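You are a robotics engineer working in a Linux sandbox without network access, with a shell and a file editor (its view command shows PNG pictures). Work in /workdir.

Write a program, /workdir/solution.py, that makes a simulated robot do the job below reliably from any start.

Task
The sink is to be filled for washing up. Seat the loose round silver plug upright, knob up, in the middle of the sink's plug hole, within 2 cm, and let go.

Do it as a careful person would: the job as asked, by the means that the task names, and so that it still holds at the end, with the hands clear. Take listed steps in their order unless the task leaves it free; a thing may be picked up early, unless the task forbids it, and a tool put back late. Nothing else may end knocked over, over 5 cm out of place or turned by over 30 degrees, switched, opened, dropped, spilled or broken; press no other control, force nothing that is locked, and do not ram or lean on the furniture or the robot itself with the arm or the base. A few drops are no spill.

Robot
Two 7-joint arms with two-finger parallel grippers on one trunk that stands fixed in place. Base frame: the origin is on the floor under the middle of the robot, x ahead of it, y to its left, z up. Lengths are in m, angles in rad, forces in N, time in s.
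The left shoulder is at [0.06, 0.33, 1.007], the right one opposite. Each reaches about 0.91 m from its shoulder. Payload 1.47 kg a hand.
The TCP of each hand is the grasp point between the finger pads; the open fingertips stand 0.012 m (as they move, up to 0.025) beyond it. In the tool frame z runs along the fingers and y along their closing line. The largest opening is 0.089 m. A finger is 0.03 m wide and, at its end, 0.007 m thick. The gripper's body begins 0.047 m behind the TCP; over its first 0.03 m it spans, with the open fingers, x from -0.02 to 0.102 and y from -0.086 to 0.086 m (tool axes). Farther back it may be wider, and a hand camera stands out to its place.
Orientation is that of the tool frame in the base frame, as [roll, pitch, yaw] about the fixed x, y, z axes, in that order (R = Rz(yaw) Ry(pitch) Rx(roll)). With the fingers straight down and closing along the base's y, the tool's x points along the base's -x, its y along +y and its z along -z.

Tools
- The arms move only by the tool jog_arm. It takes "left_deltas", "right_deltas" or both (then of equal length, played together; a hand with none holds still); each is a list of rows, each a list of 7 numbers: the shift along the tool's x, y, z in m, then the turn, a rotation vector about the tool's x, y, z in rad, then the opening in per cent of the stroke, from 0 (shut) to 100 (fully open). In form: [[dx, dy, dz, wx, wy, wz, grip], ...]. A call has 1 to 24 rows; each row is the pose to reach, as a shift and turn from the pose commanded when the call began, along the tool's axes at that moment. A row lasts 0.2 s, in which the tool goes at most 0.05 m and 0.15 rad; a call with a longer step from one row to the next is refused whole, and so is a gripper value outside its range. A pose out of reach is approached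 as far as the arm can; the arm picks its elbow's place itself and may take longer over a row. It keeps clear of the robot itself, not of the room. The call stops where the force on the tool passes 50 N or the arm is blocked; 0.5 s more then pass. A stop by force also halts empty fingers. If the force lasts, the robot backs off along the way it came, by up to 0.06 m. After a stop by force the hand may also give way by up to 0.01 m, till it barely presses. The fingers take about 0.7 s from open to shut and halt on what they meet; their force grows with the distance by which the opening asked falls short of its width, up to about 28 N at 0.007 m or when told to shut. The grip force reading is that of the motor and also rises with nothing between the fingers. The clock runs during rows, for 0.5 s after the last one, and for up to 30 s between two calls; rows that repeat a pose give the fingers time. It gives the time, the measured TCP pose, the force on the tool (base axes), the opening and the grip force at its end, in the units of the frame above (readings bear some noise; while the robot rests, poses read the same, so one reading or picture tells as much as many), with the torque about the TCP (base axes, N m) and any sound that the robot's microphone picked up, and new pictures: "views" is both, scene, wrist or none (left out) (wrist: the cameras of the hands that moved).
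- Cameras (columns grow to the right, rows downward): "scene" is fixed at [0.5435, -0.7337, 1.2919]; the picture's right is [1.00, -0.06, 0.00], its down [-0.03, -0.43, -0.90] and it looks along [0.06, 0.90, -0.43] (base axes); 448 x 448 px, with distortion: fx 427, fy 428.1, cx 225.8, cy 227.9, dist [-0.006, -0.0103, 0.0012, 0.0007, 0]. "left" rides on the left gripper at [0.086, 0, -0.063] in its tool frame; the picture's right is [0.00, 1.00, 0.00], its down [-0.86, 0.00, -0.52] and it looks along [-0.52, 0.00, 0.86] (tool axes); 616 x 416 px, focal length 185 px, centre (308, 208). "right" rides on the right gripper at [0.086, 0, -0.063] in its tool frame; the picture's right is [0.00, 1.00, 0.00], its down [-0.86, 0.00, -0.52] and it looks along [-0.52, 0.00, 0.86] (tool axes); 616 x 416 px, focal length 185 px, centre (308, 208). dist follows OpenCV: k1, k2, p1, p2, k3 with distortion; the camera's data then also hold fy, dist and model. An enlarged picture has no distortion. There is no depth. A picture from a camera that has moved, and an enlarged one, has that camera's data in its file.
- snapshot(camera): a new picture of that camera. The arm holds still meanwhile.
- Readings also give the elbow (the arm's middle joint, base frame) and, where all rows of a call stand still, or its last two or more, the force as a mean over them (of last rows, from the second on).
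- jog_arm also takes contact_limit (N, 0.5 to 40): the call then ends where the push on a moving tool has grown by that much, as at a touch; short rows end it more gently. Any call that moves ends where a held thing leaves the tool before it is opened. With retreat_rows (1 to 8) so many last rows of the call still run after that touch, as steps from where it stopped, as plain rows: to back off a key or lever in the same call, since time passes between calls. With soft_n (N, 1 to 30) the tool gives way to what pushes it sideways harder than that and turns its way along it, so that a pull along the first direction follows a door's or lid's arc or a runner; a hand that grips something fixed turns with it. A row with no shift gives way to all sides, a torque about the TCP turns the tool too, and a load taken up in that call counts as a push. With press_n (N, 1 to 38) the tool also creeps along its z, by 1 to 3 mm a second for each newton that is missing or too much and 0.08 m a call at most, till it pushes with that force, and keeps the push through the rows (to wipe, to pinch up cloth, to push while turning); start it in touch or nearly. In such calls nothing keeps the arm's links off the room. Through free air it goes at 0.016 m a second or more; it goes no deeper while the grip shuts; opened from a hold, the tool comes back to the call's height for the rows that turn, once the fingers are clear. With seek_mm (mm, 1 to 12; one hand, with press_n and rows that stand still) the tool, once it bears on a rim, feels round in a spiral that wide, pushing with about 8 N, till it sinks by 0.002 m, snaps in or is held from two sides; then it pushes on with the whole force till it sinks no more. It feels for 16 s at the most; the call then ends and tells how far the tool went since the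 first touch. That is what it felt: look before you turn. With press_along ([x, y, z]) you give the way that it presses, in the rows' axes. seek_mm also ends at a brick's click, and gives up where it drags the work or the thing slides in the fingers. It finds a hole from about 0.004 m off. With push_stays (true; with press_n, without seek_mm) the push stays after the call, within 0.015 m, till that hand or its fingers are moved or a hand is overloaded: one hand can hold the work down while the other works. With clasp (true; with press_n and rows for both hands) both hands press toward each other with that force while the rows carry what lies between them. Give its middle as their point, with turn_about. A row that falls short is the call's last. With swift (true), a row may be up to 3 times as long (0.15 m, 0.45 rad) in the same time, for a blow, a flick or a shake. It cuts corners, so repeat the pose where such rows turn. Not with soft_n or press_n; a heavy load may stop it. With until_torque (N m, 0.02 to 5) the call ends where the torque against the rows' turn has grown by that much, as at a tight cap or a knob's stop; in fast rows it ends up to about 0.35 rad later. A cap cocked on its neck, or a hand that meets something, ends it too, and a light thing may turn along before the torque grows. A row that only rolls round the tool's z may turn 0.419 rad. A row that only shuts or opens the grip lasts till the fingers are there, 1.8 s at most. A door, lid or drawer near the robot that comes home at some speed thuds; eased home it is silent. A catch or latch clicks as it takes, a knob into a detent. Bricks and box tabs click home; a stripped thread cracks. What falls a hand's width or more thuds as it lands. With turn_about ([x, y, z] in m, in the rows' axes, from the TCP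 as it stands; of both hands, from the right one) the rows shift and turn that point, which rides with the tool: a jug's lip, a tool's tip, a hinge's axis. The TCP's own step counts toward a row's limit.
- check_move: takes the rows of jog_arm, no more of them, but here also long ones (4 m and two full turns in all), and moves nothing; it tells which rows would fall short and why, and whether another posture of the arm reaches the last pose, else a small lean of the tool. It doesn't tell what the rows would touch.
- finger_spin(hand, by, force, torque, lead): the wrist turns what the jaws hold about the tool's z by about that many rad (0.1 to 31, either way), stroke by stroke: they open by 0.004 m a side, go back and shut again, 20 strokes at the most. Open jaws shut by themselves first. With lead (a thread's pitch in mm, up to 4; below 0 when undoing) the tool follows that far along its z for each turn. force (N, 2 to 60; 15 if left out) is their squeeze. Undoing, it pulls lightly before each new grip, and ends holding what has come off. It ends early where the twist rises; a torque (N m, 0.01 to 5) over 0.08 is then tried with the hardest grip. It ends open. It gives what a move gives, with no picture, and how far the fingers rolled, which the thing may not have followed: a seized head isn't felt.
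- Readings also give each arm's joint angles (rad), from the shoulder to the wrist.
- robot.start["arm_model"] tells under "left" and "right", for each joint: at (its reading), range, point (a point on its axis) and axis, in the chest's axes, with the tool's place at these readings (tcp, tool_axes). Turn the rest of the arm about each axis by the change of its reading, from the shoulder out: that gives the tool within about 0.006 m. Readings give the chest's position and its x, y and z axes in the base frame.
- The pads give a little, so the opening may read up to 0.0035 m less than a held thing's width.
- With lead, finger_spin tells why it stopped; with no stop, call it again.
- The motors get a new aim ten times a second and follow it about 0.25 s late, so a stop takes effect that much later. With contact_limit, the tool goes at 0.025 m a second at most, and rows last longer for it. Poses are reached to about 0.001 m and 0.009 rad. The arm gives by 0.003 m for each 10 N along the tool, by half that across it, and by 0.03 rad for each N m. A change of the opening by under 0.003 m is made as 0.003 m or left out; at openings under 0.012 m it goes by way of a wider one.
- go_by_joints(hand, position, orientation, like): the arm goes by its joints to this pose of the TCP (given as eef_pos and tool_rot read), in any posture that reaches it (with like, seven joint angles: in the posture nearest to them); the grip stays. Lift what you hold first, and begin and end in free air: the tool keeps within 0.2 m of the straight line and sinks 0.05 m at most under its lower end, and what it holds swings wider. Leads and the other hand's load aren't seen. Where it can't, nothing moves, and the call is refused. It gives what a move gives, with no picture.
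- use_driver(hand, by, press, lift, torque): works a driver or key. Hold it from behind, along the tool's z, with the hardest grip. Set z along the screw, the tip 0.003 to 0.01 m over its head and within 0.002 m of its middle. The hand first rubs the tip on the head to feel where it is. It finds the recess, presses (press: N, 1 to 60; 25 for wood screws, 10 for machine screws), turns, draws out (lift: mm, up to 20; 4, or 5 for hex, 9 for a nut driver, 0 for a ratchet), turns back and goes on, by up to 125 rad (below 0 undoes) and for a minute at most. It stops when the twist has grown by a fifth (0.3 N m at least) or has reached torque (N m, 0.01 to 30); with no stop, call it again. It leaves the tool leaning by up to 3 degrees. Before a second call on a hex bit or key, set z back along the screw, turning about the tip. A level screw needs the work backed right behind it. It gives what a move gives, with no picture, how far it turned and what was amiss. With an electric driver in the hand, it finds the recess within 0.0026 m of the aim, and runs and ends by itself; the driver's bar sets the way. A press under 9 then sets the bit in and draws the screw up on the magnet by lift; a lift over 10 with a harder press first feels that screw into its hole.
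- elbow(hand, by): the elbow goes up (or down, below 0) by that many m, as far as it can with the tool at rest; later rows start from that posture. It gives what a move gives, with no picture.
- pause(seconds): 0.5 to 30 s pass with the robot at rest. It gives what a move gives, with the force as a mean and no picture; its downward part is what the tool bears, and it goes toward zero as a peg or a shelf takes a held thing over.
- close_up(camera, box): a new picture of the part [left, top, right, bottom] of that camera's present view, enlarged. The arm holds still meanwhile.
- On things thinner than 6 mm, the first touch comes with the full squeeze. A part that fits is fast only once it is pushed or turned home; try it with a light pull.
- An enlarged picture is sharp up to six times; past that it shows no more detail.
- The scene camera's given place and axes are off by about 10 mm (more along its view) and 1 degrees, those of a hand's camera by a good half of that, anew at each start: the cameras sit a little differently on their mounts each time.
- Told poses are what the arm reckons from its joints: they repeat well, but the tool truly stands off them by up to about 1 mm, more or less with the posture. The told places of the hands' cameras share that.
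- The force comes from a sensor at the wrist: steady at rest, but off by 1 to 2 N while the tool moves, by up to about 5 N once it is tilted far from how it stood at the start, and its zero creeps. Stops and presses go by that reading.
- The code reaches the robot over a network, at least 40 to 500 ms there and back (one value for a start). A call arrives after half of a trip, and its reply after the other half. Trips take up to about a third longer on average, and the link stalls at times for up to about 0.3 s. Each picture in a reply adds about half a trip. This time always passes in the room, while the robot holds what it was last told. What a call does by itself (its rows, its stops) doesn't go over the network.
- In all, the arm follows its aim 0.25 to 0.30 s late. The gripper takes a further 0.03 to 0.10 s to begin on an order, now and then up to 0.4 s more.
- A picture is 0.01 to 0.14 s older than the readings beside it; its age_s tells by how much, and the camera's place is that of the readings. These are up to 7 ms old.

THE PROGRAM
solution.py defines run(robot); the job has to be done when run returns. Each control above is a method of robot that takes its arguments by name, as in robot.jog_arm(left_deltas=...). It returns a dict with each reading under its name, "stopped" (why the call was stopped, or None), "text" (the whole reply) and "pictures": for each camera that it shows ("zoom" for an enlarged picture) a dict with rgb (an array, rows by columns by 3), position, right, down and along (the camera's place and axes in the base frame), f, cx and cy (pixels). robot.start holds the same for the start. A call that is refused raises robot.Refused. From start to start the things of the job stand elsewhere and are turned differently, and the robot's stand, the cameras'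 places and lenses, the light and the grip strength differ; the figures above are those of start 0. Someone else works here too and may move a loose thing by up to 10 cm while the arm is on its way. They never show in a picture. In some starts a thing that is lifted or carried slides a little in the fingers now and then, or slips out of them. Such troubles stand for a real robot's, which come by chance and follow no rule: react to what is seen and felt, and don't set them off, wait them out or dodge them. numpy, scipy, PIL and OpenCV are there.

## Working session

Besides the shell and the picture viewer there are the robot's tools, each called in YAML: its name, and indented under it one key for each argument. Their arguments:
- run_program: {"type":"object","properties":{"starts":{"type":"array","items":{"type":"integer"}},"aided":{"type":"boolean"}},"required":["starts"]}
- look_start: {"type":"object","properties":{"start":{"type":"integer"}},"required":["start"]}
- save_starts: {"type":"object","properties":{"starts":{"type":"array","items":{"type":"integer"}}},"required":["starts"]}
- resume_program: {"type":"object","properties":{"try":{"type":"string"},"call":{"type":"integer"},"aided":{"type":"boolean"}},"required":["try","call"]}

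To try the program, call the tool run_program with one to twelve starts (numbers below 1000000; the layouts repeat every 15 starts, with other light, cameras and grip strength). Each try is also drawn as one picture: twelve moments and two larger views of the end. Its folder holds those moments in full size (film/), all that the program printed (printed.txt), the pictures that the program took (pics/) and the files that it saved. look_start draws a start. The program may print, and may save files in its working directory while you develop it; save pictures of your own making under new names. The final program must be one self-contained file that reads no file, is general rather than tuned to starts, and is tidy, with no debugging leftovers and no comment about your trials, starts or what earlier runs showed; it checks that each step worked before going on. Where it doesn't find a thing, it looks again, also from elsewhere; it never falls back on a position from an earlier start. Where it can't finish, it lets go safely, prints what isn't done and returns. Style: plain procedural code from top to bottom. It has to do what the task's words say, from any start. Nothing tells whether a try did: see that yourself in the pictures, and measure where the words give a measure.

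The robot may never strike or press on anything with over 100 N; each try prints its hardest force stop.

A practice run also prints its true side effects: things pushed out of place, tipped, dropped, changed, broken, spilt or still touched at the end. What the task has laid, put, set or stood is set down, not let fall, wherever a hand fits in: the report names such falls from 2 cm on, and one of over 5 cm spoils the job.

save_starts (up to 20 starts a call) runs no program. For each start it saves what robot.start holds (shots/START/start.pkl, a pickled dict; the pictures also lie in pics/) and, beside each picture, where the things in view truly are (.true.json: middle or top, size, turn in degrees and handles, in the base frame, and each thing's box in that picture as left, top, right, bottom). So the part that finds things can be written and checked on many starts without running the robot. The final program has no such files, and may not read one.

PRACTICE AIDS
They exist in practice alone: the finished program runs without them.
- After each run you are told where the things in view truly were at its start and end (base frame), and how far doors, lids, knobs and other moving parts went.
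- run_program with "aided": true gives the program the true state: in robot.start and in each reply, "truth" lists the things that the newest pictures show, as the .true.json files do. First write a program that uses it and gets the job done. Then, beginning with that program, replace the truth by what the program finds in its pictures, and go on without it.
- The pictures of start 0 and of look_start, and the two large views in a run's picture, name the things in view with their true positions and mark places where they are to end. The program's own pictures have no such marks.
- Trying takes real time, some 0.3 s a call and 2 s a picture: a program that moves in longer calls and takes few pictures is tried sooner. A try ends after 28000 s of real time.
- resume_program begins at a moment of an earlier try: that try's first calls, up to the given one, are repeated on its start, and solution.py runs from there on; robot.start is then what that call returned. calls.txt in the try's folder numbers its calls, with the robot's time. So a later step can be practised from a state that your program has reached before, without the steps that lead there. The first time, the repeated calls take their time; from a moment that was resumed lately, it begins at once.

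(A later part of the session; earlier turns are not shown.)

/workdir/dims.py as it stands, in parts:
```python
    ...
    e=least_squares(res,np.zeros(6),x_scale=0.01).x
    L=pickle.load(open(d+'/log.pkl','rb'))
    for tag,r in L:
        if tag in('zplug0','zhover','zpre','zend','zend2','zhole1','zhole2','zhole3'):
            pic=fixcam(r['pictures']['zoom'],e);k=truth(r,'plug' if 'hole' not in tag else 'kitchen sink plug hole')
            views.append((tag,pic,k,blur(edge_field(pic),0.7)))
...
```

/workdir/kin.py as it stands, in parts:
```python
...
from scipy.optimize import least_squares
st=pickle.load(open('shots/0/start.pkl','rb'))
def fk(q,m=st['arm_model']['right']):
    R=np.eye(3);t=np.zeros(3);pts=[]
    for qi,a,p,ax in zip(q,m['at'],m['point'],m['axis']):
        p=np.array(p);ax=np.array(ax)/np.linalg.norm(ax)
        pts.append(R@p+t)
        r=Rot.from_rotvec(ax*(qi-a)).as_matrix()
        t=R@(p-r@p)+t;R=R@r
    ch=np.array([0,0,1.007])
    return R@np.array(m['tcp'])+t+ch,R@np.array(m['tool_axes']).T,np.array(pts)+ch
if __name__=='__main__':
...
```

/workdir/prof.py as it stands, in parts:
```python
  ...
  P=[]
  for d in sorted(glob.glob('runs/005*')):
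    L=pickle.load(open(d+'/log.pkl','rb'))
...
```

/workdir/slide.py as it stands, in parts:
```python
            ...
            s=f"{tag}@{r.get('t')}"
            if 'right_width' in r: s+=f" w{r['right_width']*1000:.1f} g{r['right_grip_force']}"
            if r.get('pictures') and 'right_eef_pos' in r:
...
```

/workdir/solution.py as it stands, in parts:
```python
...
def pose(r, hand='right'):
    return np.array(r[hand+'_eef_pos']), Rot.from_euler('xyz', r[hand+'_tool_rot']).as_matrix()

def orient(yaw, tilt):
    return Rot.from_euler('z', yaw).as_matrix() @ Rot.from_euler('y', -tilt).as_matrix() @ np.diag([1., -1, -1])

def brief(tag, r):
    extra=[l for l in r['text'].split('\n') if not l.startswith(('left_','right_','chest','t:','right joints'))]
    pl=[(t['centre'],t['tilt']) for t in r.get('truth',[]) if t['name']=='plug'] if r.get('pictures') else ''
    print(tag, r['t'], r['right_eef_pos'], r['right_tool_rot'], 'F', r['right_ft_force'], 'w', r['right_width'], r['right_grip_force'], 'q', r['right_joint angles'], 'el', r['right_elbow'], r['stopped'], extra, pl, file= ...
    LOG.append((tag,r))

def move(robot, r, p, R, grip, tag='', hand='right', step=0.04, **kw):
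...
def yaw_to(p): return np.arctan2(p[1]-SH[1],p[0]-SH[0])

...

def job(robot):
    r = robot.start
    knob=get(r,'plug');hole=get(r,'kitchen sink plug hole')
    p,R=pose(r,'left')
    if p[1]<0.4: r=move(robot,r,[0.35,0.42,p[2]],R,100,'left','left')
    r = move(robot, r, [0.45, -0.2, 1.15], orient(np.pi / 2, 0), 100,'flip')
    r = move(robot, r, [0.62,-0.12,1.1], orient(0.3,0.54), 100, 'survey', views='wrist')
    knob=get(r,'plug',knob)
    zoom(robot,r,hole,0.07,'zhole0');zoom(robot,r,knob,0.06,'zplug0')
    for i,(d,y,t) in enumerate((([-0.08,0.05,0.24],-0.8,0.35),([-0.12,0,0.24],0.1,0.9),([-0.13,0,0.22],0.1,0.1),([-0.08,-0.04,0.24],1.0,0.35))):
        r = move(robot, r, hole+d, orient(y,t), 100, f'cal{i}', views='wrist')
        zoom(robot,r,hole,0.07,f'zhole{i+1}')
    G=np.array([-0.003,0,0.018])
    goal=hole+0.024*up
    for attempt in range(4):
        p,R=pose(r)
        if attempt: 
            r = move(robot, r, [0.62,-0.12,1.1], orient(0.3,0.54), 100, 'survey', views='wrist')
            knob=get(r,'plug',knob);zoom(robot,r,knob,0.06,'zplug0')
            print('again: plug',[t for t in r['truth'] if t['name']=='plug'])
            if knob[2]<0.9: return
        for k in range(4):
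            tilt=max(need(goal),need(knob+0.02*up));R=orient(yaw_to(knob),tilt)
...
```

```bash
cd /workdir; cp solution.py aided.py; tail -8 runs/005_start5/calls.txt; tail -5 runs/005_start5/log.txt | cut -c1-100; python3 - <<'E'
s=open('aided.py').read()
s=s[:s.index('def job(robot):')]
s+='''
def job(robot):
    r=robot.start;p,R=pose(r);print(p,r['right_width'])
    r=robot.jog_arm(right_deltas=[[0,0,0,0,0,0,0]]*14,press_n=35,press_along=list(R.T@-up),views='both');brief('press',r)
    print(r['right_eef_pos'],r['right_ft_force'],[t for t in r['truth'] if t['name']=='plug'],r['text'][-300:])
    r=move(robot,r,p,R,0);r=move(robot,r,p,R,60,views='wrist')
    print([t for t in r['truth'] if t['name']=='plug'])
    G=np.array([0,0,0.018]);k=p+R@G
    for t in range(26,37):
        R=orient(yaw_to(k),np.radians(t))
        r=move(robot,r,k+0.002*up-R@G,R,60,f't{t}',views='scene')
        print(t,((pose(r)[0]+R@G-k)*1000).round(1),np.degrees(r['right_tool_rot'][1]).round(1),r['right_joint angles'],r['stopped'])
        if r['stopped'] or abs(pose(r)[0][2]+(R@G)[2]-k[2]-0.002)>0.002: break
    r=move(robot,r,k+0.1*up,R,60)
'''
open('solution.py','w').write(s)
E
```

```text
25 44.6 s close_up
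26 46.4 s jog_arm
27 49.7 s jog_arm
28 51.4 s jog_arm
29 53.3 s jog_arm
30 53.8 s close_up
31 56.8 s jog_arm
32 57.4 s close_up
down2 46.4 [0.868, -0.2255, 0.7928] [-3.136, -0.435, 0.12] F [0.0, -0.1, -0.3] w 0.0205 24.6 q [0.12
seat 49.7 [0.869, -0.2255, 0.7802] [-3.136, -0.436, 0.129] F [0.9, 0.1, 0.4] w 0.0205 24.7 q [0.117,
open 51.4 [0.869, -0.2255, 0.7803] [-3.136, -0.436, 0.129] F [0.2, 0.2, 0.2] w 0.0528 0.0 q [0.117, 
up 53.3 [0.8682, -0.2253, 0.8602] [3.138, -0.437, 0.133] F [0.2, -0.2, 0.2] w 0.0528 0.0 q [0.122, 1
up2 56.8 [0.7931, -0.2247, 0.9888] [3.138, -0.436, 0.124] F [0.2, 0.1, -0.2] w 0.0888 0.1 q [0.134, 
```

resume_program:
  try: "runs/005_start5"
  call: 27
  aided: true

```text
start 5: the program ran to its end; ended at 62 s after 5 calls; force stops 0; side effects: none; picture: runs/006_start5/film.png
truly, at the start (base frame, m): plug middle [0.705, 0.069, 0.925], turned 0.0 degrees; kitchen sink plug hole top [0.873, -0.225, 0.74], turned -90.0 degrees; microwave door middle [0.758, 0.556, 0.991], turned to 0.0 degrees (shut 0.0, open 100.0); microwave power dial middle [0.73, 0.326, 1.044], turned to 180.0 degrees (shut 0.0, open 180.0)
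truly, at the end (base frame, m): plug middle [0.869, -0.224, 0.753], turned -26.0 degrees; kitchen sink plug hole top [0.873, -0.225, 0.74], turned -90.0 degrees; tap lever middle [1.078, -0.285, 0.982], turned to 0.0 degrees (shut 0.0, open 40.0); microwave door middle [0.758, 0.556, 0.991], turned to 0.0 degrees (shut 0.0, open 100.0); tap spout middle [1.039, -0.292, 1.182], turned to 60.0 degrees (shut 0.0, open 60.0); microwave power dial middle [0.73, 0.326, 1.044], turned to 180.0 degrees (shut 0.0, open 180.0)
truly, parts that move: microwave door turns from 0 (shut) to 100 (open) degrees: 0 at the start, 0 to 0 on the way, 0 at the end; microwave power dial turns from 0 (shut) to 180 (open) degrees: 180 at the start, 180 to 180 on the way, 180 at the end; tap lever turns from 0 (shut) to 40 (open) degrees: 0 at the start, 0 to 0 on the way, 0 at the end; tap spout turns from 0 (shut) to 60 (open) degrees: 60 at the start, 60 to 60 on the way, 60 at the end; microwave timer dial turns from 0 (shut) to 300 (open) degrees: -0 at the start, -0 to -0 on the way, -0 at the end
[ 0.8692 -0.2255  0.7803] 0.0205
[0.8734, -0.2255, 0.7762] [-20.4, -2.9, 34.1] [{'name': 'plug', 'centre': [0.877, -0.225, 0.753], 'size': [0.068, 0.068, 0.027], 'yaw': -26.0, 'tilt': 0, 'foot_top_z': [0.74, 0.767], 'handles': [[0.877, -0.225, 0.762]]}] orce: 24.8
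right_joint angles: [0.119, 1.353, 0.024, 0.602, -0.023, 0.731, 0.0]
right_elbow: [0.3549, -0.294, 1.019]
right joints allow a turn about the tool's z of: [3.142, -3.142]
chest position: [-0.0012, 0.0002, 1.007]
chest axes: [[1.0, 0.0, 0.0014], [0.0, 1.0, -0.0002], [-0.0014, 0.0002, 1.0]]
[{'name': 'plug', 'centre': [0.869, -0.224, 0.753], 'size': [0.068, 0.068, 0.027], 'yaw': -26.0, 'tilt': 0, 'foot_top_z': [0.74, 0.767], 'handles': [[0.869, -0.224, 0.762]]}]
26 [-4.   0.1 -6.8] -24.6 [0.12, 1.288, 0.021, 0.712, -0.024, 0.71, 0.009] stopped in row 1 (right hand): the held thing left the tool; the commanded pose is now the measured one
```

```bash
cd /workdir; python3 - <<'E'
s=open('aided.py').read()
s=s[:s.index('def job(robot):')]
s+='''
def job(robot):
    r=robot.start;p,R=pose(r)
    G=np.array([0,0,0.018]);k=p+R@G+0.004*up
    for t in range(26,38):
        R=orient(yaw_to(k),np.radians(t))
        r=move(robot,r,k-R@G,R,60,f't{t}',views='scene')
        print(t,((pose(r)[0]+R@G-k)*1000).round(1),np.degrees(r['right_tool_rot'][1]).round(1),r['right_joint angles'],r['stopped'],r['chest position'])
        if r['stopped'] or abs(pose(r)[0][2]+(R@G)[2]-k[2])>0.003: break
    r=move(robot,r,k+0.1*up,R,60)
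'''
open('solution.py','w').write(s)
E
```

```text
(no output)
```

resume_program:
  try: "runs/005_start5"
  call: 28
  aided: true

```text
start 5: the program ran to its end; ended at 64 s after 10 calls; force stops 0; side effects: none; picture: runs/007_start5/film.png
truly, at the start (base frame, m): plug middle [0.705, 0.069, 0.925], turned 0.0 degrees; kitchen sink plug hole top [0.873, -0.225, 0.74], turned -90.0 degrees; microwave door middle [0.758, 0.556, 0.991], turned to 0.0 degrees (shut 0.0, open 100.0); microwave power dial middle [0.73, 0.326, 1.044], turned to 180.0 degrees (shut 0.0, open 180.0)
truly, at the end (base frame, m): plug middle [0.874, -0.225, 0.755], turned -25.0 degrees; kitchen sink plug hole top [0.873, -0.225, 0.74], turned -90.0 degrees; tap lever middle [1.078, -0.285, 0.982], turned to 0.0 degrees (shut 0.0, open 40.0); microwave door middle [0.758, 0.556, 0.991], turned to 0.0 degrees (shut 0.0, open 100.0); tap spout middle [1.039, -0.292, 1.182], turned to 60.0 degrees (shut 0.0, open 60.0); microwave power dial middle [0.73, 0.326, 1.044], turned to 180.0 degrees (shut 0.0, open 180.0)
truly, parts that move: microwave door turns from 0 (shut) to 100 (open) degrees: 0 at the start, 0 to 0 on the way, 0 at the end; microwave power dial turns from 0 (shut) to 180 (open) degrees: 180 at the start, 180 to 180 on the way, 180 at the end; tap lever turns from 0 (shut) to 40 (open) degrees: 0 at the start, 0 to 0 on the way, 0 at the end; tap spout turns from 0 (shut) to 60 (open) degrees: 60 at the start, 60 to 60 on the way, 60 at the end
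26 [ 0.3 -0.2  0.3] -25.9 [0.124, 1.269, 0.016, 0.728, -0.028, 0.693, 0.017] None [-0.0001, -0.0001, 1.007]
27 [-1.4  0.3 -0.1] -27.0 [0.122, 1.23, 0.017, 0.812, -0.03, 0.63, 0.01] None [-0.0001, -0.0001, 1.007]
28 [ 0.6 -0.2 -0.2] -28.1 [0.117, 1.222, 0.023, 0.838, -0.026, 0.592, 0.007] None [-0.0001, -0.0001, 1.007]
29 [-0.1 -0.6 -0. ] -28.8 [0.113, 1.203, 0.026, 0.88, -0.024, 0.557, 0.003] None [0.0, -0.0001, 1.007]
30 [0.7 0.8 0.5] -30.2 [0.119, 1.187, 0.021, 0.923, -0.028, 0.504, 0.01] None [-0.0001, -0.0001, 1.007]
31 [-0.3 -0.5 -0.4] -31.1 [0.122, 1.169, 0.01, 0.967, -0.03, 0.461, 0.023] None [-0.0001, -0.0001, 1.007]
32 [-0.3  0.3 -0.6] -31.9 [0.117, 1.162, 0.019, 0.99, -0.028, 0.433, 0.016] None [-0.0001, -0.0001, 1.007]
33 [-0.3  0.4  1.1] -33.0 [0.119, 1.148, 0.016, 1.023, -0.03, 0.393, 0.017] None [-0.0001, -0.0001, 1.007]
34 [ 2.2 -0.7  4.4] -34.5 [0.119, 1.141, 0.014, 1.044, -0.031, 0.354, 0.019] None [-0.0001, 0.0, 1.007]
```

```bash
cd /workdir; cat > solution.py <<'E'
"""Seat the loose sink plug in the plug hole, knob up, with the right hand.

The hand is turned so that its camera rides on the far side and looks down.
Plug and plug hole are both found as stacks of level circles of known size.
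The hand leans outward just enough to reach the bottom of the sink; it takes
the knob with that same lean, so that the plug arrives level.
"""
from types import SimpleNamespace

import cv2
import numpy as np
from scipy.ndimage import map_coordinates
from scipy.optimize import least_squares
from scipy.spatial.transform import Rotation

# Circles as (radius, height): over the hole's middle, and over the knob's middle.
HOLE = ((0.0457, 0.0), (0.0308, 0.0), (0.0205, 0.0005))
PLUG = ((0.0337, -0.0175), (0.0270, -0.0145), (0.0090, 0.003))
KNOB_WIDTH = 0.0205
KNOB_HEIGHT = 0.0235            # knob's middle over what the plug stands on
SINK_DEPTH = 0.175
SEATED_WITHIN = 0.008           # farther off than this, the plug is set again
ALLOWED_OFFSET = 0.02

GRIP_POINT = np.array([-0.005, 0.0, 0.018])     # the knob's place in the tool frame
SHUT, AROUND_KNOB, AROUND_DISC, OPEN = 0, 40, 75, 100
REACH_MARGIN = 0.009            # keeps the elbow slightly bent
MAX_LEAN = np.radians(55)
MAX_LEAN_IN_SINK = np.radians(29)   # with more, the forearm comes down on the rim
TOUCH_N = 3
ATTEMPTS = 8

# Places in free air from which to look over the work area.
LOOKOUTS = ((0.62, -0.12, 1.10), (0.60, 0.05, 1.10), (0.70, -0.28, 1.08), (0.50, -0.20, 1.14))
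SEARCH_HEIGHTS = (0.66, 1.00)
# Views of the hole that calibrate the camera: offset from the hole, heading, lean.
CALIBRATION_VIEWS = (((-0.11, 0.05, 0.26), -0.8, 0.35), ((-0.13, 0.0, 0.26), 0.1, 0.9),
                     ((-0.14, 0.0, 0.25), 0.1, 0.1), ((-0.10, -0.03, 0.26), 1.0, 0.4))

UP = np.array([0.0, 0.0, 1.0])
ANGLES = np.linspace(0, 2 * np.pi, 72, endpoint=False)
CIRCLE = np.stack([np.cos(ANGLES), np.sin(ANGLES), np.zeros_like(ANGLES)], axis=1)


class CannotFinish(Exception):
    """The job cannot go on; the message tells why."""


# ---------------------------------------------------------------- moving

def tool_pose(bot, hand="right"):
    """Measured place of the grip point, and the tool's axes as columns."""
    axes = Rotation.from_euler("xyz", bot.now[hand + "_tool_rot"]).as_matrix()
    return np.array(bot.now[hand + "_eef_pos"]) + axes @ GRIP_POINT, axes


def hand_axes(heading, lean):
    """Fingers down, camera toward the heading, fingertips swung that way by the lean."""
    return Rotation.from_euler("yz", [-lean, heading]).as_matrix() @ np.diag([1.0, -1.0, -1.0])


def facing(bot, point, lean):
    """Hand axes that lean from the shoulder toward the point."""
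    way = point - bot.shoulder
    return hand_axes(np.arctan2(way[1], way[0]), lean)


def lean_to_reach(bot, point):
    """The least lean with which the grip point gets to the point, or infinity."""
    for lean in np.arange(np.radians(10), MAX_LEAN, np.radians(0.5)):
        wrist = point + facing(bot, point, lean) @ bot.wrist_from_grip
        if np.linalg.norm(wrist - bot.shoulder) < bot.arm_length - REACH_MARGIN:
            return lean
    return np.inf


def move(bot, point, axes, grip, step=0.04, hand="right", **options):
    """Take the grip point straight to the point; False if the move was stopped."""
    while True:
        here, start = tool_pose(bot, hand)
        shift = start.T @ (point - axes @ GRIP_POINT - here) + GRIP_POINT
        turn = Rotation.from_matrix(start.T @ axes).as_rotvec()
        count = int(max(np.linalg.norm(shift) / step, np.linalg.norm(turn) / 0.13)) + 1
        rows = [[*(shift * k / count).tolist(), *(turn * k / count).tolist(), grip]
                for k in range(1, min(count, 24) + 1)]
        bot.now = bot.robot.jog_arm(**{hand + "_deltas": rows}, **options)
        if bot.now["stopped"]:
            return False
        if count <= 24:
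            return True
        if np.linalg.norm(tool_pose(bot, hand)[0] - here) < step and not np.linalg.norm(turn) > 3:
            return False


def arrive(bot, point, axes, grip, within, **options):
    """Move, and correct once if need be; True if the grip point got that near."""
    for _ in range(2):
        if not move(bot, point, axes, grip, **options):
            return False
        if np.linalg.norm(tool_pose(bot)[0] - point) < within:
            return True
    return False


def set_grip(bot, grip):
    bot.now = bot.robot.jog_arm(right_deltas=[[0, 0, 0, 0, 0, 0, grip]] * 2)


def holds_knob(bot):
    return abs(bot.now["right_width"] - KNOB_WIDTH) < 0.004 and bot.now["right_grip_force"] > 5


def lower_to_touch(bot, lowest, grip, step):
    """Go straight down in short rows; True if something was felt above that height."""
    here, axes = tool_pose(bot)
    return not move(bot, np.r_[here[:2], lowest], axes, grip, step, contact_limit=TOUCH_N)


# ---------------------------------------------------------------- seeing

def camera_axes(pic):
    return np.column_stack([pic["right"], pic["down"], pic["along"]])


def with_true_mount(pic, mount):
    """The picture with its camera shifted and turned by the mount's error."""
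    told = camera_axes(pic)
    right, down, along = (told @ Rotation.from_rotvec(mount[3:]).as_matrix()).T
    return dict(pic, position=pic["position"] + told @ mount[:3], right=right, down=down, along=along)


def project(pic, points):
    """Pixels of points, as column + 1j * row."""
    local = (points - pic["position"]) @ camera_axes(pic)
    middle = complex(pic["cx"] - 0.5, pic["cy"] - 0.5)
    return middle + pic["f"] * (local[..., 0] + 1j * local[..., 1]) / local[..., 2]


def unproject(pic, column, row, depth):
    local = [(column + 0.5 - pic["cx"]) / pic["f"], (row + 0.5 - pic["cy"]) / pic["f"], 1.0]
    return pic["position"] + depth * (camera_axes(pic) @ local)


def edge_field(pic):
    """Edge directions as complex numbers of doubled angle, so that neither the sign nor the
    strength of an edge matters: polished steel shows whatever it mirrors."""
    shade = cv2.GaussianBlur(np.log(pic["rgb"].astype(np.float32).mean(axis=2) + 20), (0, 0), 1.0)
    down, right = np.gradient(shade)
    slope = right + 1j * down
    return slope ** 2 / (np.abs(slope) ** 2 + 0.02 ** 2)


def circle_scores(pic, field, shape, places):
    """For each circle of the shape at each place: the share of it that runs along edges."""
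    scores = []
    for radius, height in shape:
        pixels = project(pic, places[:, None] + radius * CIRCLE + height * UP)
        tangent = np.roll(pixels, 1, axis=1) - np.roll(pixels, -1, axis=1)
        edges = map_coordinates(field, [pixels.imag, pixels.real], order=1)
        scores.append(-(edges * np.conj(tangent / np.abs(tangent)) ** 2).real.mean(axis=1))
    return np.array(scores)


def fit_shape(pic, field, shape, guess, spread):
    """The place near the guess where the shape fits best, and its circles' scores there."""
    sight = guess - pic["position"]
    pixels_per_m = pic["f"] / (sight @ pic["along"])
    directions = np.array([pic["right"], pic["down"], sight / 0.06])
    best, step, reach = guess, 0.002, int(np.ceil(spread / 0.002))
    while step > 0.0001:
        grid = np.mgrid[-reach:reach + 1, -reach:reach + 1, -3:4].reshape(3, -1).T
        places = best + step * grid @ directions
        sigma = max(0.6, 0.45 * step * pixels_per_m)
        soft = cv2.GaussianBlur(field.real, (0, 0), sigma) + 1j * cv2.GaussianBlur(field.imag, (0, 0), sigma)
        scores = circle_scores(pic, soft, shape, places)
        winner = scores.mean(axis=0).argmax()
        best, step, reach = places[winner], step / 2.5, 4
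    return best, scores[:, winner]


def candidates(pic, shape):
    """The likeliest places of the shape in a picture taken straight down, best first."""
    field = edge_field(pic)
    best, depths = np.zeros(field.shape), np.zeros(field.shape)
    farthest, nearest = pic["position"][2] - np.array(SEARCH_HEIGHTS)
    for depth in np.geomspace(max(nearest, 0.12), farthest, 32):
        radii = [pic["f"] * radius / (depth - height) for radius, height in shape[:2]]
        span = np.arange(-int(radii[0]) - 3, int(radii[0]) + 4)
        offset = span[None, :] + 1j * span[:, None]
        bands = [np.exp(-(np.abs(offset) - radius) ** 2) for radius in radii]
        kernel = sum(band / band.sum() for band in bands) * np.exp(2j * np.angle(offset))
        score = cv2.filter2D(field.real, -1, kernel.real) + cv2.filter2D(field.imag, -1, kernel.imag)
        depths[score > best] = depth
        best = np.maximum(best, score)
    fits = []
    for _ in range(8):
        row, column = np.unravel_index(best.argmax(), best.shape)
        if best[row, column] > 0:
            fits.append(fit_shape(pic, field, shape, unproject(pic, column, row, depths[row, column]), 0.006))
        cv2.circle(best, (int(column), int(row)), 6, 0, -1)
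    fits.sort(key=lambda fit: -(fit[1].mean() + fit[1].min()))
    return [place for place, _ in fits[:3]]


def measure(bot, shape, guess, spread):
    """Fit the shape in an enlarged picture round the guess: (place, picture), or None."""
    view = with_true_mount(bot.now["pictures"]["right"], bot.mount)
    rows, columns = view["rgb"].shape[:2]
    depth = (guess - view["position"]) @ view["along"]
    if depth < 0.05:
        return None
    middle = project(view, guess)
    if not (0 < middle.real < columns and 0 < middle.imag < rows):
        return None
    half_high = int(np.clip(view["f"] * (shape[0][0] + spread + 0.012) / depth, rows / 12, rows / 2))
    half_wide = half_high * columns // rows
    column = int(np.clip(middle.real, half_wide, columns - half_wide))
    row = int(np.clip(middle.imag, half_high, rows - half_high))
    box = [column - half_wide, row - half_high, column + half_wide, row + half_high]
    pic = with_true_mount(bot.robot.close_up(camera="right", box=box)["pictures"]["zoom"], bot.mount)
    place, scores = fit_shape(pic, edge_field(pic), shape, guess, spread)
    return (place, pic) if scores.min() > 0.25 and scores.mean() > 0.42 else None


def search(bot, shape, lookouts):
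    """Look straight down from one lookout after another: (place, picture), or None."""
    for lookout in np.array(lookouts):
        if not move(bot, lookout, facing(bot, lookout, bot.look_down_lean), OPEN, views="wrist"):
            raise CannotFinish("the arm was stopped on its way to look")
        for guess in candidates(with_true_mount(bot.now["pictures"]["right"], bot.mount), shape):
            found = measure(bot, shape, guess, 0.008)
            if found:
                return found
    return None


# ---------------------------------------------------------------- the steps

def describe(robot):
    """The program's state, with the right arm's dimensions."""
    model = robot.start["arm_model"]["right"]
    shoulder, elbow, wrist = (np.array(model["point"][joint]) for joint in (1, 3, 5))
    bot = SimpleNamespace(robot=robot, now=robot.start, mount=np.zeros(6))
    bot.shoulder = robot.start["chest position"] + shoulder @ np.array(robot.start["chest axes"])
    bot.arm_length = np.linalg.norm(elbow - shoulder) + np.linalg.norm(wrist - elbow)
    back = np.array(model["tool_axes"]) @ (wrist - model["tcp"])
    bot.wrist_from_grip = np.array([-np.hypot(back[0], back[1]), 0.0, back[2]]) - GRIP_POINT
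    bot.look_down_lean = np.arccos(robot.start["pictures"]["right"]["along"] @ tool_pose(bot)[1][:, 2])
    return bot


def make_ready(bot):
    """Park the left hand aside, and start the right one's half turn the way its wrist allows."""
    left, axes = tool_pose(bot, "left")
    if left[1] < 0.4 and not move(bot, np.array([0.35, 0.42, left[2]]), axes, OPEN, hand="left"):
        raise CannotFinish("the left hand could not be moved aside")
    right, axes = tool_pose(bot)
    heading = np.arctan2(axes[1, 0], axes[0, 0])
    heading += np.clip(bot.now["right_joint angles"][6], -np.pi / 2, np.pi / 2)
    if not move(bot, np.array([0.45, right[1], 1.13]), hand_axes(heading, 0.0), OPEN):
        raise CannotFinish("the right hand could not be turned")


def fit_mount(sightings):
    """The camera mount's error and the hole's place that agree best with all sightings."""
    def misfit(unknowns):
        mount, hole = unknowns[:6], unknowns[6:]
        errors = [mount[:3] / 0.007, mount[3:] / 0.01]
        for place, pic in sightings:
            seen = (place - pic["position"]) @ camera_axes(pic)
            camera = with_true_mount(pic, mount)
            miss = (hole - camera["position"]) @ camera_axes(camera) - seen
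            sight = seen / np.linalg.norm(seen)
            in_depth = (miss @ sight) * sight
            errors.append((miss - in_depth) / 0.0007 + in_depth / 0.002)
        return np.concatenate(errors)

    fit = least_squares(misfit, np.r_[np.zeros(6), sightings[0][0]], x_scale=0.01, loss="soft_l1", f_scale=2)
    return fit.x[:6], fit.x[6:], np.median(np.abs(fit.fun[6:]))


def find_hole(bot):
    """Find the plug hole and, by viewing it with the hand turned various ways, calibrate the camera."""
    for first in range(len(LOOKOUTS)):
        found = search(bot, HOLE, LOOKOUTS[first:first + 1])
        if not found:
            continue
        sightings = [found]
        for offset, heading, lean in CALIBRATION_VIEWS:
            if not move(bot, found[0] + offset, hand_axes(heading, lean), OPEN, views="wrist"):
                raise CannotFinish("the arm was stopped over the sink")
            sighting = measure(bot, HOLE, found[0], 0.028)
            if sighting:
                sightings.append(sighting)
        mount, hole, misfit = fit_mount(sightings)
        if len(sightings) >= 4 and misfit < 1.5:
            bot.mount = mount
            return hole
    raise CannotFinish("the plug hole was not found")


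def in_sink(point, hole):
    return point[2] < hole[2] + SINK_DEPTH


def sink_entry(bot, hole):
    """The point over the sink through which the hand goes in and out."""
    inward = (bot.shoulder - hole) * [1, 1, 0]
    return hole + 0.05 * inward / np.linalg.norm(inward) + (SINK_DEPTH + 0.06) * UP


def withdraw(bot, hole):
    """Raise the empty hand off its work and out of the sink."""
    here, axes = tool_pose(bot)
    clear = move(bot, here + 0.05 * UP, axes, AROUND_KNOB, 0.015)
    if clear and in_sink(here, hole):
        clear = move(bot, sink_entry(bot, hole), axes, AROUND_DISC, 0.03)
    if not clear:
        raise CannotFinish("the hand was stopped as it drew back")


def find_plug(bot, hole, expect_in_sink):
    """The knob's place, looked for first from where it is expected to show best."""
    over_sink = sink_entry(bot, hole) + 0.02 * UP
    sink_views = [over_sink, over_sink + [-0.04, 0.07, 0.0], over_sink + [-0.04, -0.07, 0.0]]
    found = search(bot, PLUG, sink_views + list(LOOKOUTS) if expect_in_sink else list(LOOKOUTS) + sink_views)
    if not found:
        raise CannotFinish("the plug was not found standing knob up")
    return found[0]


def aim_at_knob(bot, knob, hole):
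    """Bring the open fingers over the knob, measuring it anew at each stage.
    Gives the knob's place and the lean, or None if the plug is no longer there."""
    lean = max(lean_to_reach(bot, hole + KNOB_HEIGHT * UP), lean_to_reach(bot, knob + 0.025 * UP))
    if lean > (MAX_LEAN_IN_SINK if in_sink(knob, hole) else MAX_LEAN):
        raise CannotFinish("the plug or its hole is out of reach")
    axes = facing(bot, knob, lean)
    if in_sink(knob, hole) and not move(bot, sink_entry(bot, hole), axes, AROUND_DISC):
        return None
    for stand_off in (0.07, 0.0):
        over = knob + 0.025 * UP + stand_off * (0.5 * UP - 0.5 * axes[:, 2])
        feel = {"contact_limit": 8} if in_sink(knob, hole) else {}
        if not move(bot, over, axes, AROUND_DISC, 0.03, views="wrist", **feel):
            return None
        found = measure(bot, PLUG, knob, 0.012)
        if not found:
            return None
        knob = found[0]
    return knob, lean


def grip_knob(bot, knob, lean):
    """Lower the fingertips onto the disc, either side of the knob, and shut them."""
    axes = facing(bot, knob, lean)
    if not arrive(bot, knob + 0.004 * UP, axes, AROUND_KNOB, 0.002, step=0.006):
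        return False
    if not lower_to_touch(bot, knob[2] - 0.014, AROUND_KNOB, 0.001):
        return False
    set_grip(bot, SHUT)
    if holds_knob(bot):
        return True
    set_grip(bot, AROUND_KNOB)
    return False


def carry(bot, knob, lean, hole):
    """Take the held plug to just over the hole; False if it was lost on the way."""
    over_hole = hole + (KNOB_HEIGHT + 0.025) * UP
    taking, placing = facing(bot, knob, lean), facing(bot, hole, min(lean, MAX_LEAN_IN_SINK))
    if in_sink(knob, hole):
        legs = [(np.r_[knob[:2], over_hole[2]], taking, 0.01)]
    else:
        entry = sink_entry(bot, hole)
        legs = [(np.r_[knob[:2], max(entry[2], knob[2] + 0.03)], taking, 0.012), (entry, placing, 0.035)]
    for point, axes, step in legs + [(over_hole, placing, 0.03)]:
        unhindered = move(bot, point, axes, SHUT, step)
        if not holds_knob(bot):
            return False
        if not unhindered:
            raise CannotFinish("the arm was stopped while it carried the plug")
    arrive(bot, over_hole - 0.006 * UP, placing, SHUT, 0.002)
    return holds_knob(bot)


def set_down(bot, lowest):
    """Lower the held plug until it bears on something, then let go."""
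    if not lower_to_touch(bot, lowest, SHUT, 0.0015) and holds_knob(bot):
        raise CannotFinish("no surface was felt under the plug")
    set_grip(bot, AROUND_KNOB)


def offset_from_seat(knob, hole):
    """How far the plug stands from the hole's middle; infinity if it is not down at the hole's level."""
    if abs(knob[2] - hole[2] - KNOB_HEIGHT) > 0.012:
        return np.inf
    return np.linalg.norm((knob - hole)[:2])


def seat_plug(bot, hole):
    """Fetch and set the plug until it is seen in its seat; gives its distance from the middle."""
    expect_in_sink = False
    for attempt in range(ATTEMPTS + 1):
        knob = find_plug(bot, hole, expect_in_sink)
        offset = offset_from_seat(knob, hole)
        if offset < SEATED_WITHIN or attempt == ATTEMPTS:
            return offset
        aim = aim_at_knob(bot, knob, hole)
        if not aim:
            print("The plug is not where it was seen, or the way to it is blocked; looking again.")
        elif not grip_knob(bot, *aim):
            print("The fingers missed the knob; looking again.")
        elif not carry(bot, *aim, hole):
            print("The plug slipped from the fingers; looking again.")
        else:
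            set_down(bot, hole[2] + KNOB_HEIGHT - 0.012)
        expect_in_sink = in_sink(tool_pose(bot)[0], hole)
        withdraw(bot, hole)


def let_go_safely(bot, hole):
    """Set down the plug if it is still held, and raise the hand if it is down at the work."""
    if holds_knob(bot):
        lower_to_touch(bot, hole[2], SHUT, 0.004)
        set_grip(bot, AROUND_KNOB)
    if tool_pose(bot)[0][2] < sink_entry(bot, hole)[2]:
        withdraw(bot, hole)


def run(robot):
    bot = describe(robot)
    hole = None
    try:
        make_ready(bot)
        hole = find_hole(bot)
        offset = seat_plug(bot, hole)
        if offset < ALLOWED_OFFSET:
            print(f"Done: the plug stands knob up, {offset * 1000:.0f} mm from the middle of the plug hole.")
        else:
            print("Not done: the plug is not in the plug hole after several attempts.")
    except (CannotFinish, robot.Refused) as trouble:
        print(f"Not done: the plug is not seated, because {trouble}.")
        try:
            if hole is not None:
                let_go_safely(bot, hole)
        except (CannotFinish, robot.Refused) as further:
            print(f"The hand is not clear: {further}.")
E
cat > off.py <<'E'
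import pickle,glob,sys,time,itertools,numpy as np
import solution as S
np.set_printoptions(suppress=True,linewidth=200)
def truth(r,n):
    for t in r['truth']:
        if t['name']==n: return np.array(t['handles'][0] if n=='plug' else t['top'])
import types
st=pickle.load(open('shots/0/start.pkl','rb'));b=S.describe(types.SimpleNamespace(start=st));print(b.shoulder,b.arm_length,b.wrist_from_grip,b.look_down_lean)
for p in([0.823,-0.225,0.7635],[0.873,-0.225,0.7635],[0.823,-0.275,0.7635],[0.655,0.069,0.959],[0.705,0.069,0.959],[0.805,0.069,0.959],[0.775,0.14,0.959]): print(p,np.degrees(S.lean_to_reach(b,np.array(p))))
E={}
for d in sorted(glob.glob('runs/005*')):
    L=pickle.load(open(d+'/log.pkl','rb'));sg=[]
    for tag,r in L:
        if tag.startswith('zhole'):
            pic=r['pictures']['zoom'];hole=truth(r,'kitchen sink plug hole');c,s=S.fit_shape(pic,S.edge_field(pic),S.HOLE,hole,0.028);sg.append((c,pic))
    m,h,mis=S.fit_mount(sg);print(d,((h-hole)*1000).round(1),mis.round(2))
    for tag,r in L:
        if tag=='survey' or tag=='up2':
            for nm,sh in(('kitchen sink plug hole',S.HOLE),('plug',S.PLUG)):
                if tag=='up2' and nm!='plug': continue
                t0=time.time();pic=S.with_true_mount(r['pictures']['right'],m if nm=='plug' else np.zeros(6));c=S.candidates(pic,sh);f=S.edge_field(pic)
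                print('  ',tag,nm[-4:],*[f"{((x-truth(r,nm))*1000).round(0)} {S.fit_shape(pic,f,sh,x,0.002)[1].round(2)}" for x in c[:2]],round(time.time()-t0,1))
        if tag in('zplug0','zhover','zpre','zend','zend2','zheld','zheld2'):
            pic=S.with_true_mount(r['pictures']['zoom'],m);k=truth(r,'plug')
            if tag=='zheld' and d.endswith('2'): continue
            c,s=S.fit_shape(pic,S.edge_field(pic),S.PLUG,k+[0.004,-0.004,0.003],0.012)
            E.setdefault(tag,[]).append(np.r_[(c-k)*1000,s])
for t,v in E.items():
    v=np.array(v);print(t,'mean',v.mean(0).round(2),'sd',v.std(0).round(2)[:3],'min',v.min(0).round(2)[3:],'max',abs(v).max(0).round(1)[:3])
E
python3 off.py
```

```text
[ 0.06   -0.33    1.0071] 0.6488946631518895 [-0.07098252  0.         -0.26478938] 0.5435083906960532
[0.823, -0.225, 0.7635] 13.500000000000005
[0.873, -0.225, 0.7635] 26.500000000000025
[0.823, -0.275, 0.7635] 12.500000000000004
[0.655, 0.069, 0.959] 10.0
[0.705, 0.069, 0.959] 17.50000000000001
[0.805, 0.069, 0.959] 37.50000000000004
[0.775, 0.14, 0.959] 40.50000000000004
runs/005_start0 [ 0.1 -0.4  0.7] 0.14
   survey hole [  9.  -2. -18.] [0.7  0.8  0.72] [  8.  -3. -17.] [0.7  0.8  0.72] 1.0
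   survey plug [ 132. -268.  -72.] [0.73 0.57 0.51] [ 184. -311. -223.] [0.67 0.67 0.46] 0.9
   up2 plug [-0.  0. 70.] [0.83 0.48 0.24] [-1.  1. 75.] [0.84 0.5  0.22] 1.0
runs/005_start1 [ 1.3 -0.2  2.1] 0.24
   survey hole [ 21.  -8. -15.] [0.61 0.87 0.83] [ 21.  -8. -15.] [0.61 0.87 0.83] 1.0
   survey plug [ 159. -283. -146.] [0.65 0.83 0.54] [ 159. -283. -147.] [0.65 0.83 0.54] 1.0
   up2 plug [ 0.  2. 61.] [0.74 0.56 0.42] [ 0.  2. 61.] [0.74 0.57 0.42] 1.0
runs/005_start2 [-0.2 -0.2  0.1] 0.14
   survey hole [ 16.  -8. -31.] [0.66 0.86 0.7 ] [  60.  -33. -131.] [0.76 0.7  0.5 ] 1.0
   survey plug [ 171. -302. -192.] [0.8  0.75 0.43] [ 186. -313. -233.] [0.81 0.74 0.43] 0.9
   survey hole [ 18.  -8. -34.] [0.67 0.85 0.75] [  61.  -33. -130.] [0.74 0.74 0.5 ] 1.0
   survey plug [ 191. -316. -239.] [0.81 0.76 0.46] [ 178. -307. -207.] [0.81 0.76 0.45] 0.9
   up2 plug [-16.   7. -11.] [0.37 0.31 0.5 ] [-20.   7. -59.] [0.38 0.3  0.5 ] 1.0
runs/005_start3 [-0.1 -0.5 -1.5] 0.23
   survey hole [  9. -10. -37.] [0.56 0.77 0.64] [  9. -10. -36.] [0.56 0.77 0.64] 1.0
   survey plug [ 159. -283. -149.] [0.6  0.71 0.51] [ 171. -292. -182.] [0.64 0.66 0.48] 1.0
   up2 plug [ 1.  3. 68.] [0.63 0.59 0.24] [-1.  1. 49.] [0.62 0.67 0.17] 1.0
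runs/005_start4 [-1.1 -0.8 -0.8] 0.2
   survey hole [ 16. -22. -62.] [0.68 0.83 0.77] [  55.  -53. -150.] [0.8  0.75 0.58] 1.0
   survey plug [ 158. -283. -148.] [0.68 0.81 0.51] [ 158. -283. -149.] [0.68 0.81 0.51] 0.9
   up2 plug [-1. -0. 49.] [0.51 0.7  0.35] [ 0.  0. 61.] [0.6  0.65 0.31] 1.0
runs/005_start5 [1.  0.4 0.2] 0.24
   survey hole [  3.   0. -12.] [0.69 0.85 0.77] [ 14.  -5. -34.] [0.69 0.85 0.77] 1.0
   survey plug [ 171. -301. -191.] [0.76 0.82 0.53] [ 183. -308. -216.] [0.76 0.82 0.53] 0.9
   up2 plug [-5.  5. 79.] [0.67 0.5  0.23] [-5.  5. 79.] [0.68 0.5  0.23] 1.0
runs/005_start6 [-1.1 -1.  -1.3] 0.15
   survey hole [  8.  -4. -13.] [0.61 0.85 0.68] [  51.  -28. -111.] [0.78 0.66 0.52] 1.0
   survey plug [ 164. -298. -174.] [0.73 0.69 0.49] [ 182. -310. -220.] [0.73 0.69 0.48] 0.9
   up2 plug [-3.  3. 67.] [0.69 0.48 0.3 ] [-3.  2. 49.] [0.82 0.47 0.19] 1.0
runs/005_start7 [1.2 0.2 2.5] 0.2
   survey hole [ 16.  12. -17.] [0.73 0.87 0.76] [ 14.  14. -13.] [0.72 0.87 0.76] 1.0
   survey plug [ 174. -301. -189.] [0.8  0.77 0.42] [ 189. -311. -230.] [0.8  0.77 0.42] 0.9
   up2 plug [ 0.  3. 63.] [0.73 0.53 0.37] [ 0.  3. 64.] [0.73 0.53 0.37] 1.0
zplug0 mean [ 0.11  1.38 -4.37  0.73  0.6   0.67] sd [1.07 1.15 1.29] min [0.58 0.52 0.53] max [1.8 2.9 6.3]
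zhover mean [ 0.18 -0.93 -0.45  0.61  0.68  0.64] sd [0.59 0.8  1.09] min [0.42 0.56 0.53] max [1.3 2.3 2.2]
zpre mean [ 0.52 -1.18  0.16  0.59  0.65  0.56] sd [0.52 0.83 0.71] min [0.51 0.56 0.47] max [1.6 2.5 1.3]
zheld mean [ 0.79 -0.66  0.01  0.44  0.42  0.41] sd [0.69 0.92 1.  ] min [0.38 0.39 0.35] max [1.9 2.3 1.8]
zheld2 mean [-0.11 -0.5  -0.58  0.55  0.47  0.49] sd [0.79 0.77 0.89] min [0.52 0.32 0.32] max [1.3 1.7 1.8]
zend mean [-0.2  -0.4  -0.39  0.67  0.7   0.73] sd [0.74 0.84 1.02] min [0.61 0.66 0.66] max [1.4 1.6 1.8]
zend2 mean [-0.46 -0.42 -1.32  0.72  0.6   0.57] sd [1.18 0.92 2.05] min [0.65 0.57 0.51] max [2.3 1.6 4. ]
```

```bash
cd /workdir; python3 - <<'E'
s=open('solution.py').read()
a=s.index('def candidates(');b=s.index('def measure(')
s=s[:a]+'''def candidates(pic, shape, heights):
    """The likeliest places of the shape at these heights, in a picture taken straight down."""
    field = edge_field(pic)
    peaks = []
    for depth in pic["position"][2] - heights:
        if depth < 0.1:
            continue
        radii = [pic["f"] * radius / (depth - height) for radius, height in shape[:2]]
        span = np.arange(-int(radii[0]) - 3, int(radii[0]) + 4)
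        offset = span[None, :] + 1j * span[:, None]
        bands = [np.exp(-(np.abs(offset) - radius) ** 2) for radius in radii]
        kernel = sum(band / band.sum() for band in bands) * np.exp(2j * np.angle(offset))
        match = cv2.filter2D(field.real, -1, kernel.real) + cv2.filter2D(field.imag, -1, kernel.imag)
        for _ in range(5):
            row, column = np.unravel_index(match.argmax(), match.shape)
            place = unproject(pic, column, row, depth - shape[0][1]) - shape[0][1] * UP
            score = match[row, column] + circle_scores(pic, field, shape[2:], place[None]).item()
            peaks.append((score, complex(column, row), place))
            cv2.circle(match, (int(column), int(row)), int(radii[0]), 0, -1)
    chosen = []
    for _, pixel, place in sorted(peaks, key=lambda peak: -peak[0]):
        apart = 0.5 * shape[0][0] * pic["f"] / (pic["position"][2] - place[2])
        if all(abs(pixel - other) > apart or abs(place[2] - spot[2]) > 0.1 for other, spot in chosen):
            chosen.append((pixel, place))
    return [place for _, place in chosen[:4]]


'''+s[b:]
s=s.replace("def search(bot, shape, lookouts):","def search(bot, shape, heights, lookouts):").replace("bot.mount), shape):","bot.mount), shape, heights):")
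s=s.replace("SEARCH_HEIGHTS = (0.66, 1.00)\n","""HOLE_HEIGHTS = np.arange(0.66, 0.86, 0.015)
# The knob's heights over the hole: on the sink's floor, or on the worktop.
KNOB_LEVELS = KNOB_HEIGHT + np.r_[0.0, 0.01, SINK_DEPTH + np.arange(-0.02, 0.035, 0.008)]
""")
s=s.replace("search(bot, HOLE, LOOKOUTS","search(bot, HOLE, HOLE_HEIGHTS, LOOKOUTS")
s=s.replace("""    found = search(bot, PLUG, sink_views + list(LOOKOUTS) if expect_in_sink else list(LOOKOUTS) + sink_views)
""","""    lookouts = [*sink_views, *LOOKOUTS] if expect_in_sink else [*LOOKOUTS, *sink_views]
    found = search(bot, PLUG, hole[2] + KNOB_LEVELS, lookouts)
""")
s=s.replace("""    best, step, reach = guess, 0.002, int(np.ceil(spread / 0.002))
    while step > 0.0001:
        grid = np.mgrid[-reach:reach + 1, -reach:reach + 1, -3:4].reshape(3, -1).T
""","""    best, step, reach = guess, 0.002, int(np.ceil(spread / 0.002))
    while step > 0.0001:
        grid = np.mgrid[-reach:reach + 1, -reach:reach + 1, -4:5].reshape(3, -1).T
""")
open('solution.py','w').write(s)
E
cat > off2.py <<'E'
import pickle,glob,sys,time,itertools,numpy as np
import solution as S
np.set_printoptions(suppress=True,linewidth=200)
def truth(r,n):
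    for t in r['truth']:
        if t['name']==n: return np.array(t['handles'][0] if n=='plug' else t['top'])
FP=[];FH=[]
for d in sorted(glob.glob('runs/005*')):
    L=pickle.load(open(d+'/log.pkl','rb'));sg=[]
    for tag,r in L:
        if tag.startswith('zhole'):
            pic=r['pictures']['zoom'];hole=truth(r,'kitchen sink plug hole');c,s=S.fit_shape(pic,S.edge_field(pic),S.HOLE,hole,0.028);sg.append((c,pic))
    m,h,mis=S.fit_mount(sg)
    for tag,r in L:
        if tag=='survey' or tag=='up2':
            for nm,sh in(('kitchen sink plug hole',S.HOLE),('plug',S.PLUG)):
                if tag=='up2' and nm!='plug': continue
                t0=time.time();pic=S.with_true_mount(r['pictures']['right'],m if nm=='plug' else np.zeros(6));c=S.candidates(pic,sh,h[2]+S.KNOB_LEVELS if nm=='plug' else S.HOLE_HEIGHTS)
                print(d[-1],tag,nm[-4:],*[f"{((x-truth(r,nm))*1000).round(0)}" for x in c],round(time.time()-t0,1))
        if tag.startswith('zhole'):
            pic=S.with_true_mount(r['pictures']['zoom'],m)
            for dz in(0.0235,0.19):
                g=pic['position']+(h-pic['position'])*(h[2]+dz-0.0175-pic['position'][2])/(h[2]-pic['position'][2])+[0,0,0.0175]
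                s=S.fit_shape(pic,S.edge_field(pic),S.PLUG,g,0.008)[1];FP.append([s.min(),s.mean()])
        if tag in('zplug0','zend2'):
            pic=S.with_true_mount(r['pictures']['zoom'],m);k=truth(r,'plug')
            for sc in (1,1.35):
                s=S.fit_shape(pic,S.edge_field(pic),S.HOLE,pic['position']+(k-[0,0,0.017]-pic['position'])*sc,0.008)[1];FH.append([s.min(),s.mean()])
print('plug model on empty hole',np.max(FP,0),'hole model on plug',np.max(FH,0))
E
python3 off2.py
```

```text
0 survey hole [ 4. -1. -6.] [-37.  30. 115.] [-152.  329.  115.] [-143.  422.  -20.] 0.2
0 survey plug [ 161. -297. -172.] [  2. -15.  18.] [ 104. -253.   -0.] [-446.  180. -163.] 0.2
0 up2 plug [ 133. -211.  -48.] [ -1.  -2. -10.] [145. 218. -68.] [-48.  15. 200.] 0.2
1 survey hole [ 23. -10. -20.] [-13.  28.  85.] [-111.  915.   26.] [ -91. 1098.  -78.] 0.2
1 survey plug [ 163. -293. -170.] [ 1.  4. -5.] [ 100. -229.    2.] [  44.  616. -166.] 0.2
1 up2 plug [ 148. -223.  -63.] [  0.  -1. -14.] [-61.  11. 172.] [ 42. -78. 153.] 0.1
2 survey hole [ 10.  -6. -21.] [-19.  20.  84.] [-140.  397.   10.] [-152.  330.  115.] 0.2
2 survey plug [ 159. -297. -162.] [  1. -13.  17.] [-397.   81. -166.] [ 100. -248.   -1.] 0.2
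2 survey hole [ 19.  -9. -36.] [-22.  11.  69.] [-155.  332.  116.] [-617.  398.  -77.] 0.2
2 survey plug [ 161. -299. -163.] [-1.  1.  1.] [ 105. -250.   -1.] [  19.  109. -159.] 0.2
2 up2 plug [ 131. -211.  -46.] [145. 220. -71.] [ -2.  -0. -10.] [-48.  24. 208.] 0.2
3 survey hole [-3.  2. -6.] [-118.  986.  -50.] [-33.  33.  99.] [-152.  372.   25.] 0.2
3 survey plug [  3. -18.  30.] [ 161. -290. -171.] [-446.  153. -175.] [  15. -115. -162.] 0.2
3 up2 plug [ 137. -216.  -57.] [147. 223. -74.] [-374. -204.  116.] [-15.   5. -20.] 0.2
4 survey hole [ 17. -22. -65.] [-14.  15.  40.] [-118.  963.  -66.] [-156.  182.  -65.] 0.2
4 survey plug [-1. -7.  7.] [ 155. -288. -160.] [  99. -225.    9.] [  12. -114. -171.] 0.2
4 up2 plug [ -2.  -3. -13.] [ 134. -214.  -56.] [147. 226. -84.] [-303. -280.   93.] 0.2
5 survey hole [-1.  1. -6.] [-44.  27. 114.] [-703.  415.  -48.] [-128.  426.   -5.] 0.2
5 survey plug [ 162. -294. -171.] [-0. -3.  9.] [-262. -638. -171.] [  89. -251.   -8.] 0.2
5 up2 plug [ 150. -242.  -18.] [-65.  18. 198.] [ 114. -189.  -15.] [-373.  145.   43.] 0.2
6 survey hole [ 11.  -6. -21.] [-818.  321.  -78.] [-25.  13.  85.] [-146.  401.   25.] 0.2
6 survey plug [ 163. -299. -172.] [-2.  4. -9.] [-209. -755. -171.] [ 103. -250.   -9.] 0.2
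6 up2 plug [ 138. -218.  -60.] [151. 227. -84.] [-368. -239.  120.] [ -3.  -2. -12.] 0.2
7 survey hole [ 17.  10. -21.] [-14.  34.  84.] [-386. -360.  -65.] [-134.  439.   10.] 0.2
7 survey plug [ 161. -296. -158.] [ 1. -2. 10.] [ 102. -252.    3.] [-192. -612. -163.] 0.2
7 up2 plug [ 143. -217.  -58.] [162. 235. -87.] [ 19.   0. -17.] [ 37. -75. 168.] 0.2
plug model on empty hole [0.36670819 0.5627164 ] hole model on plug [0.1997659  0.35454384]
```

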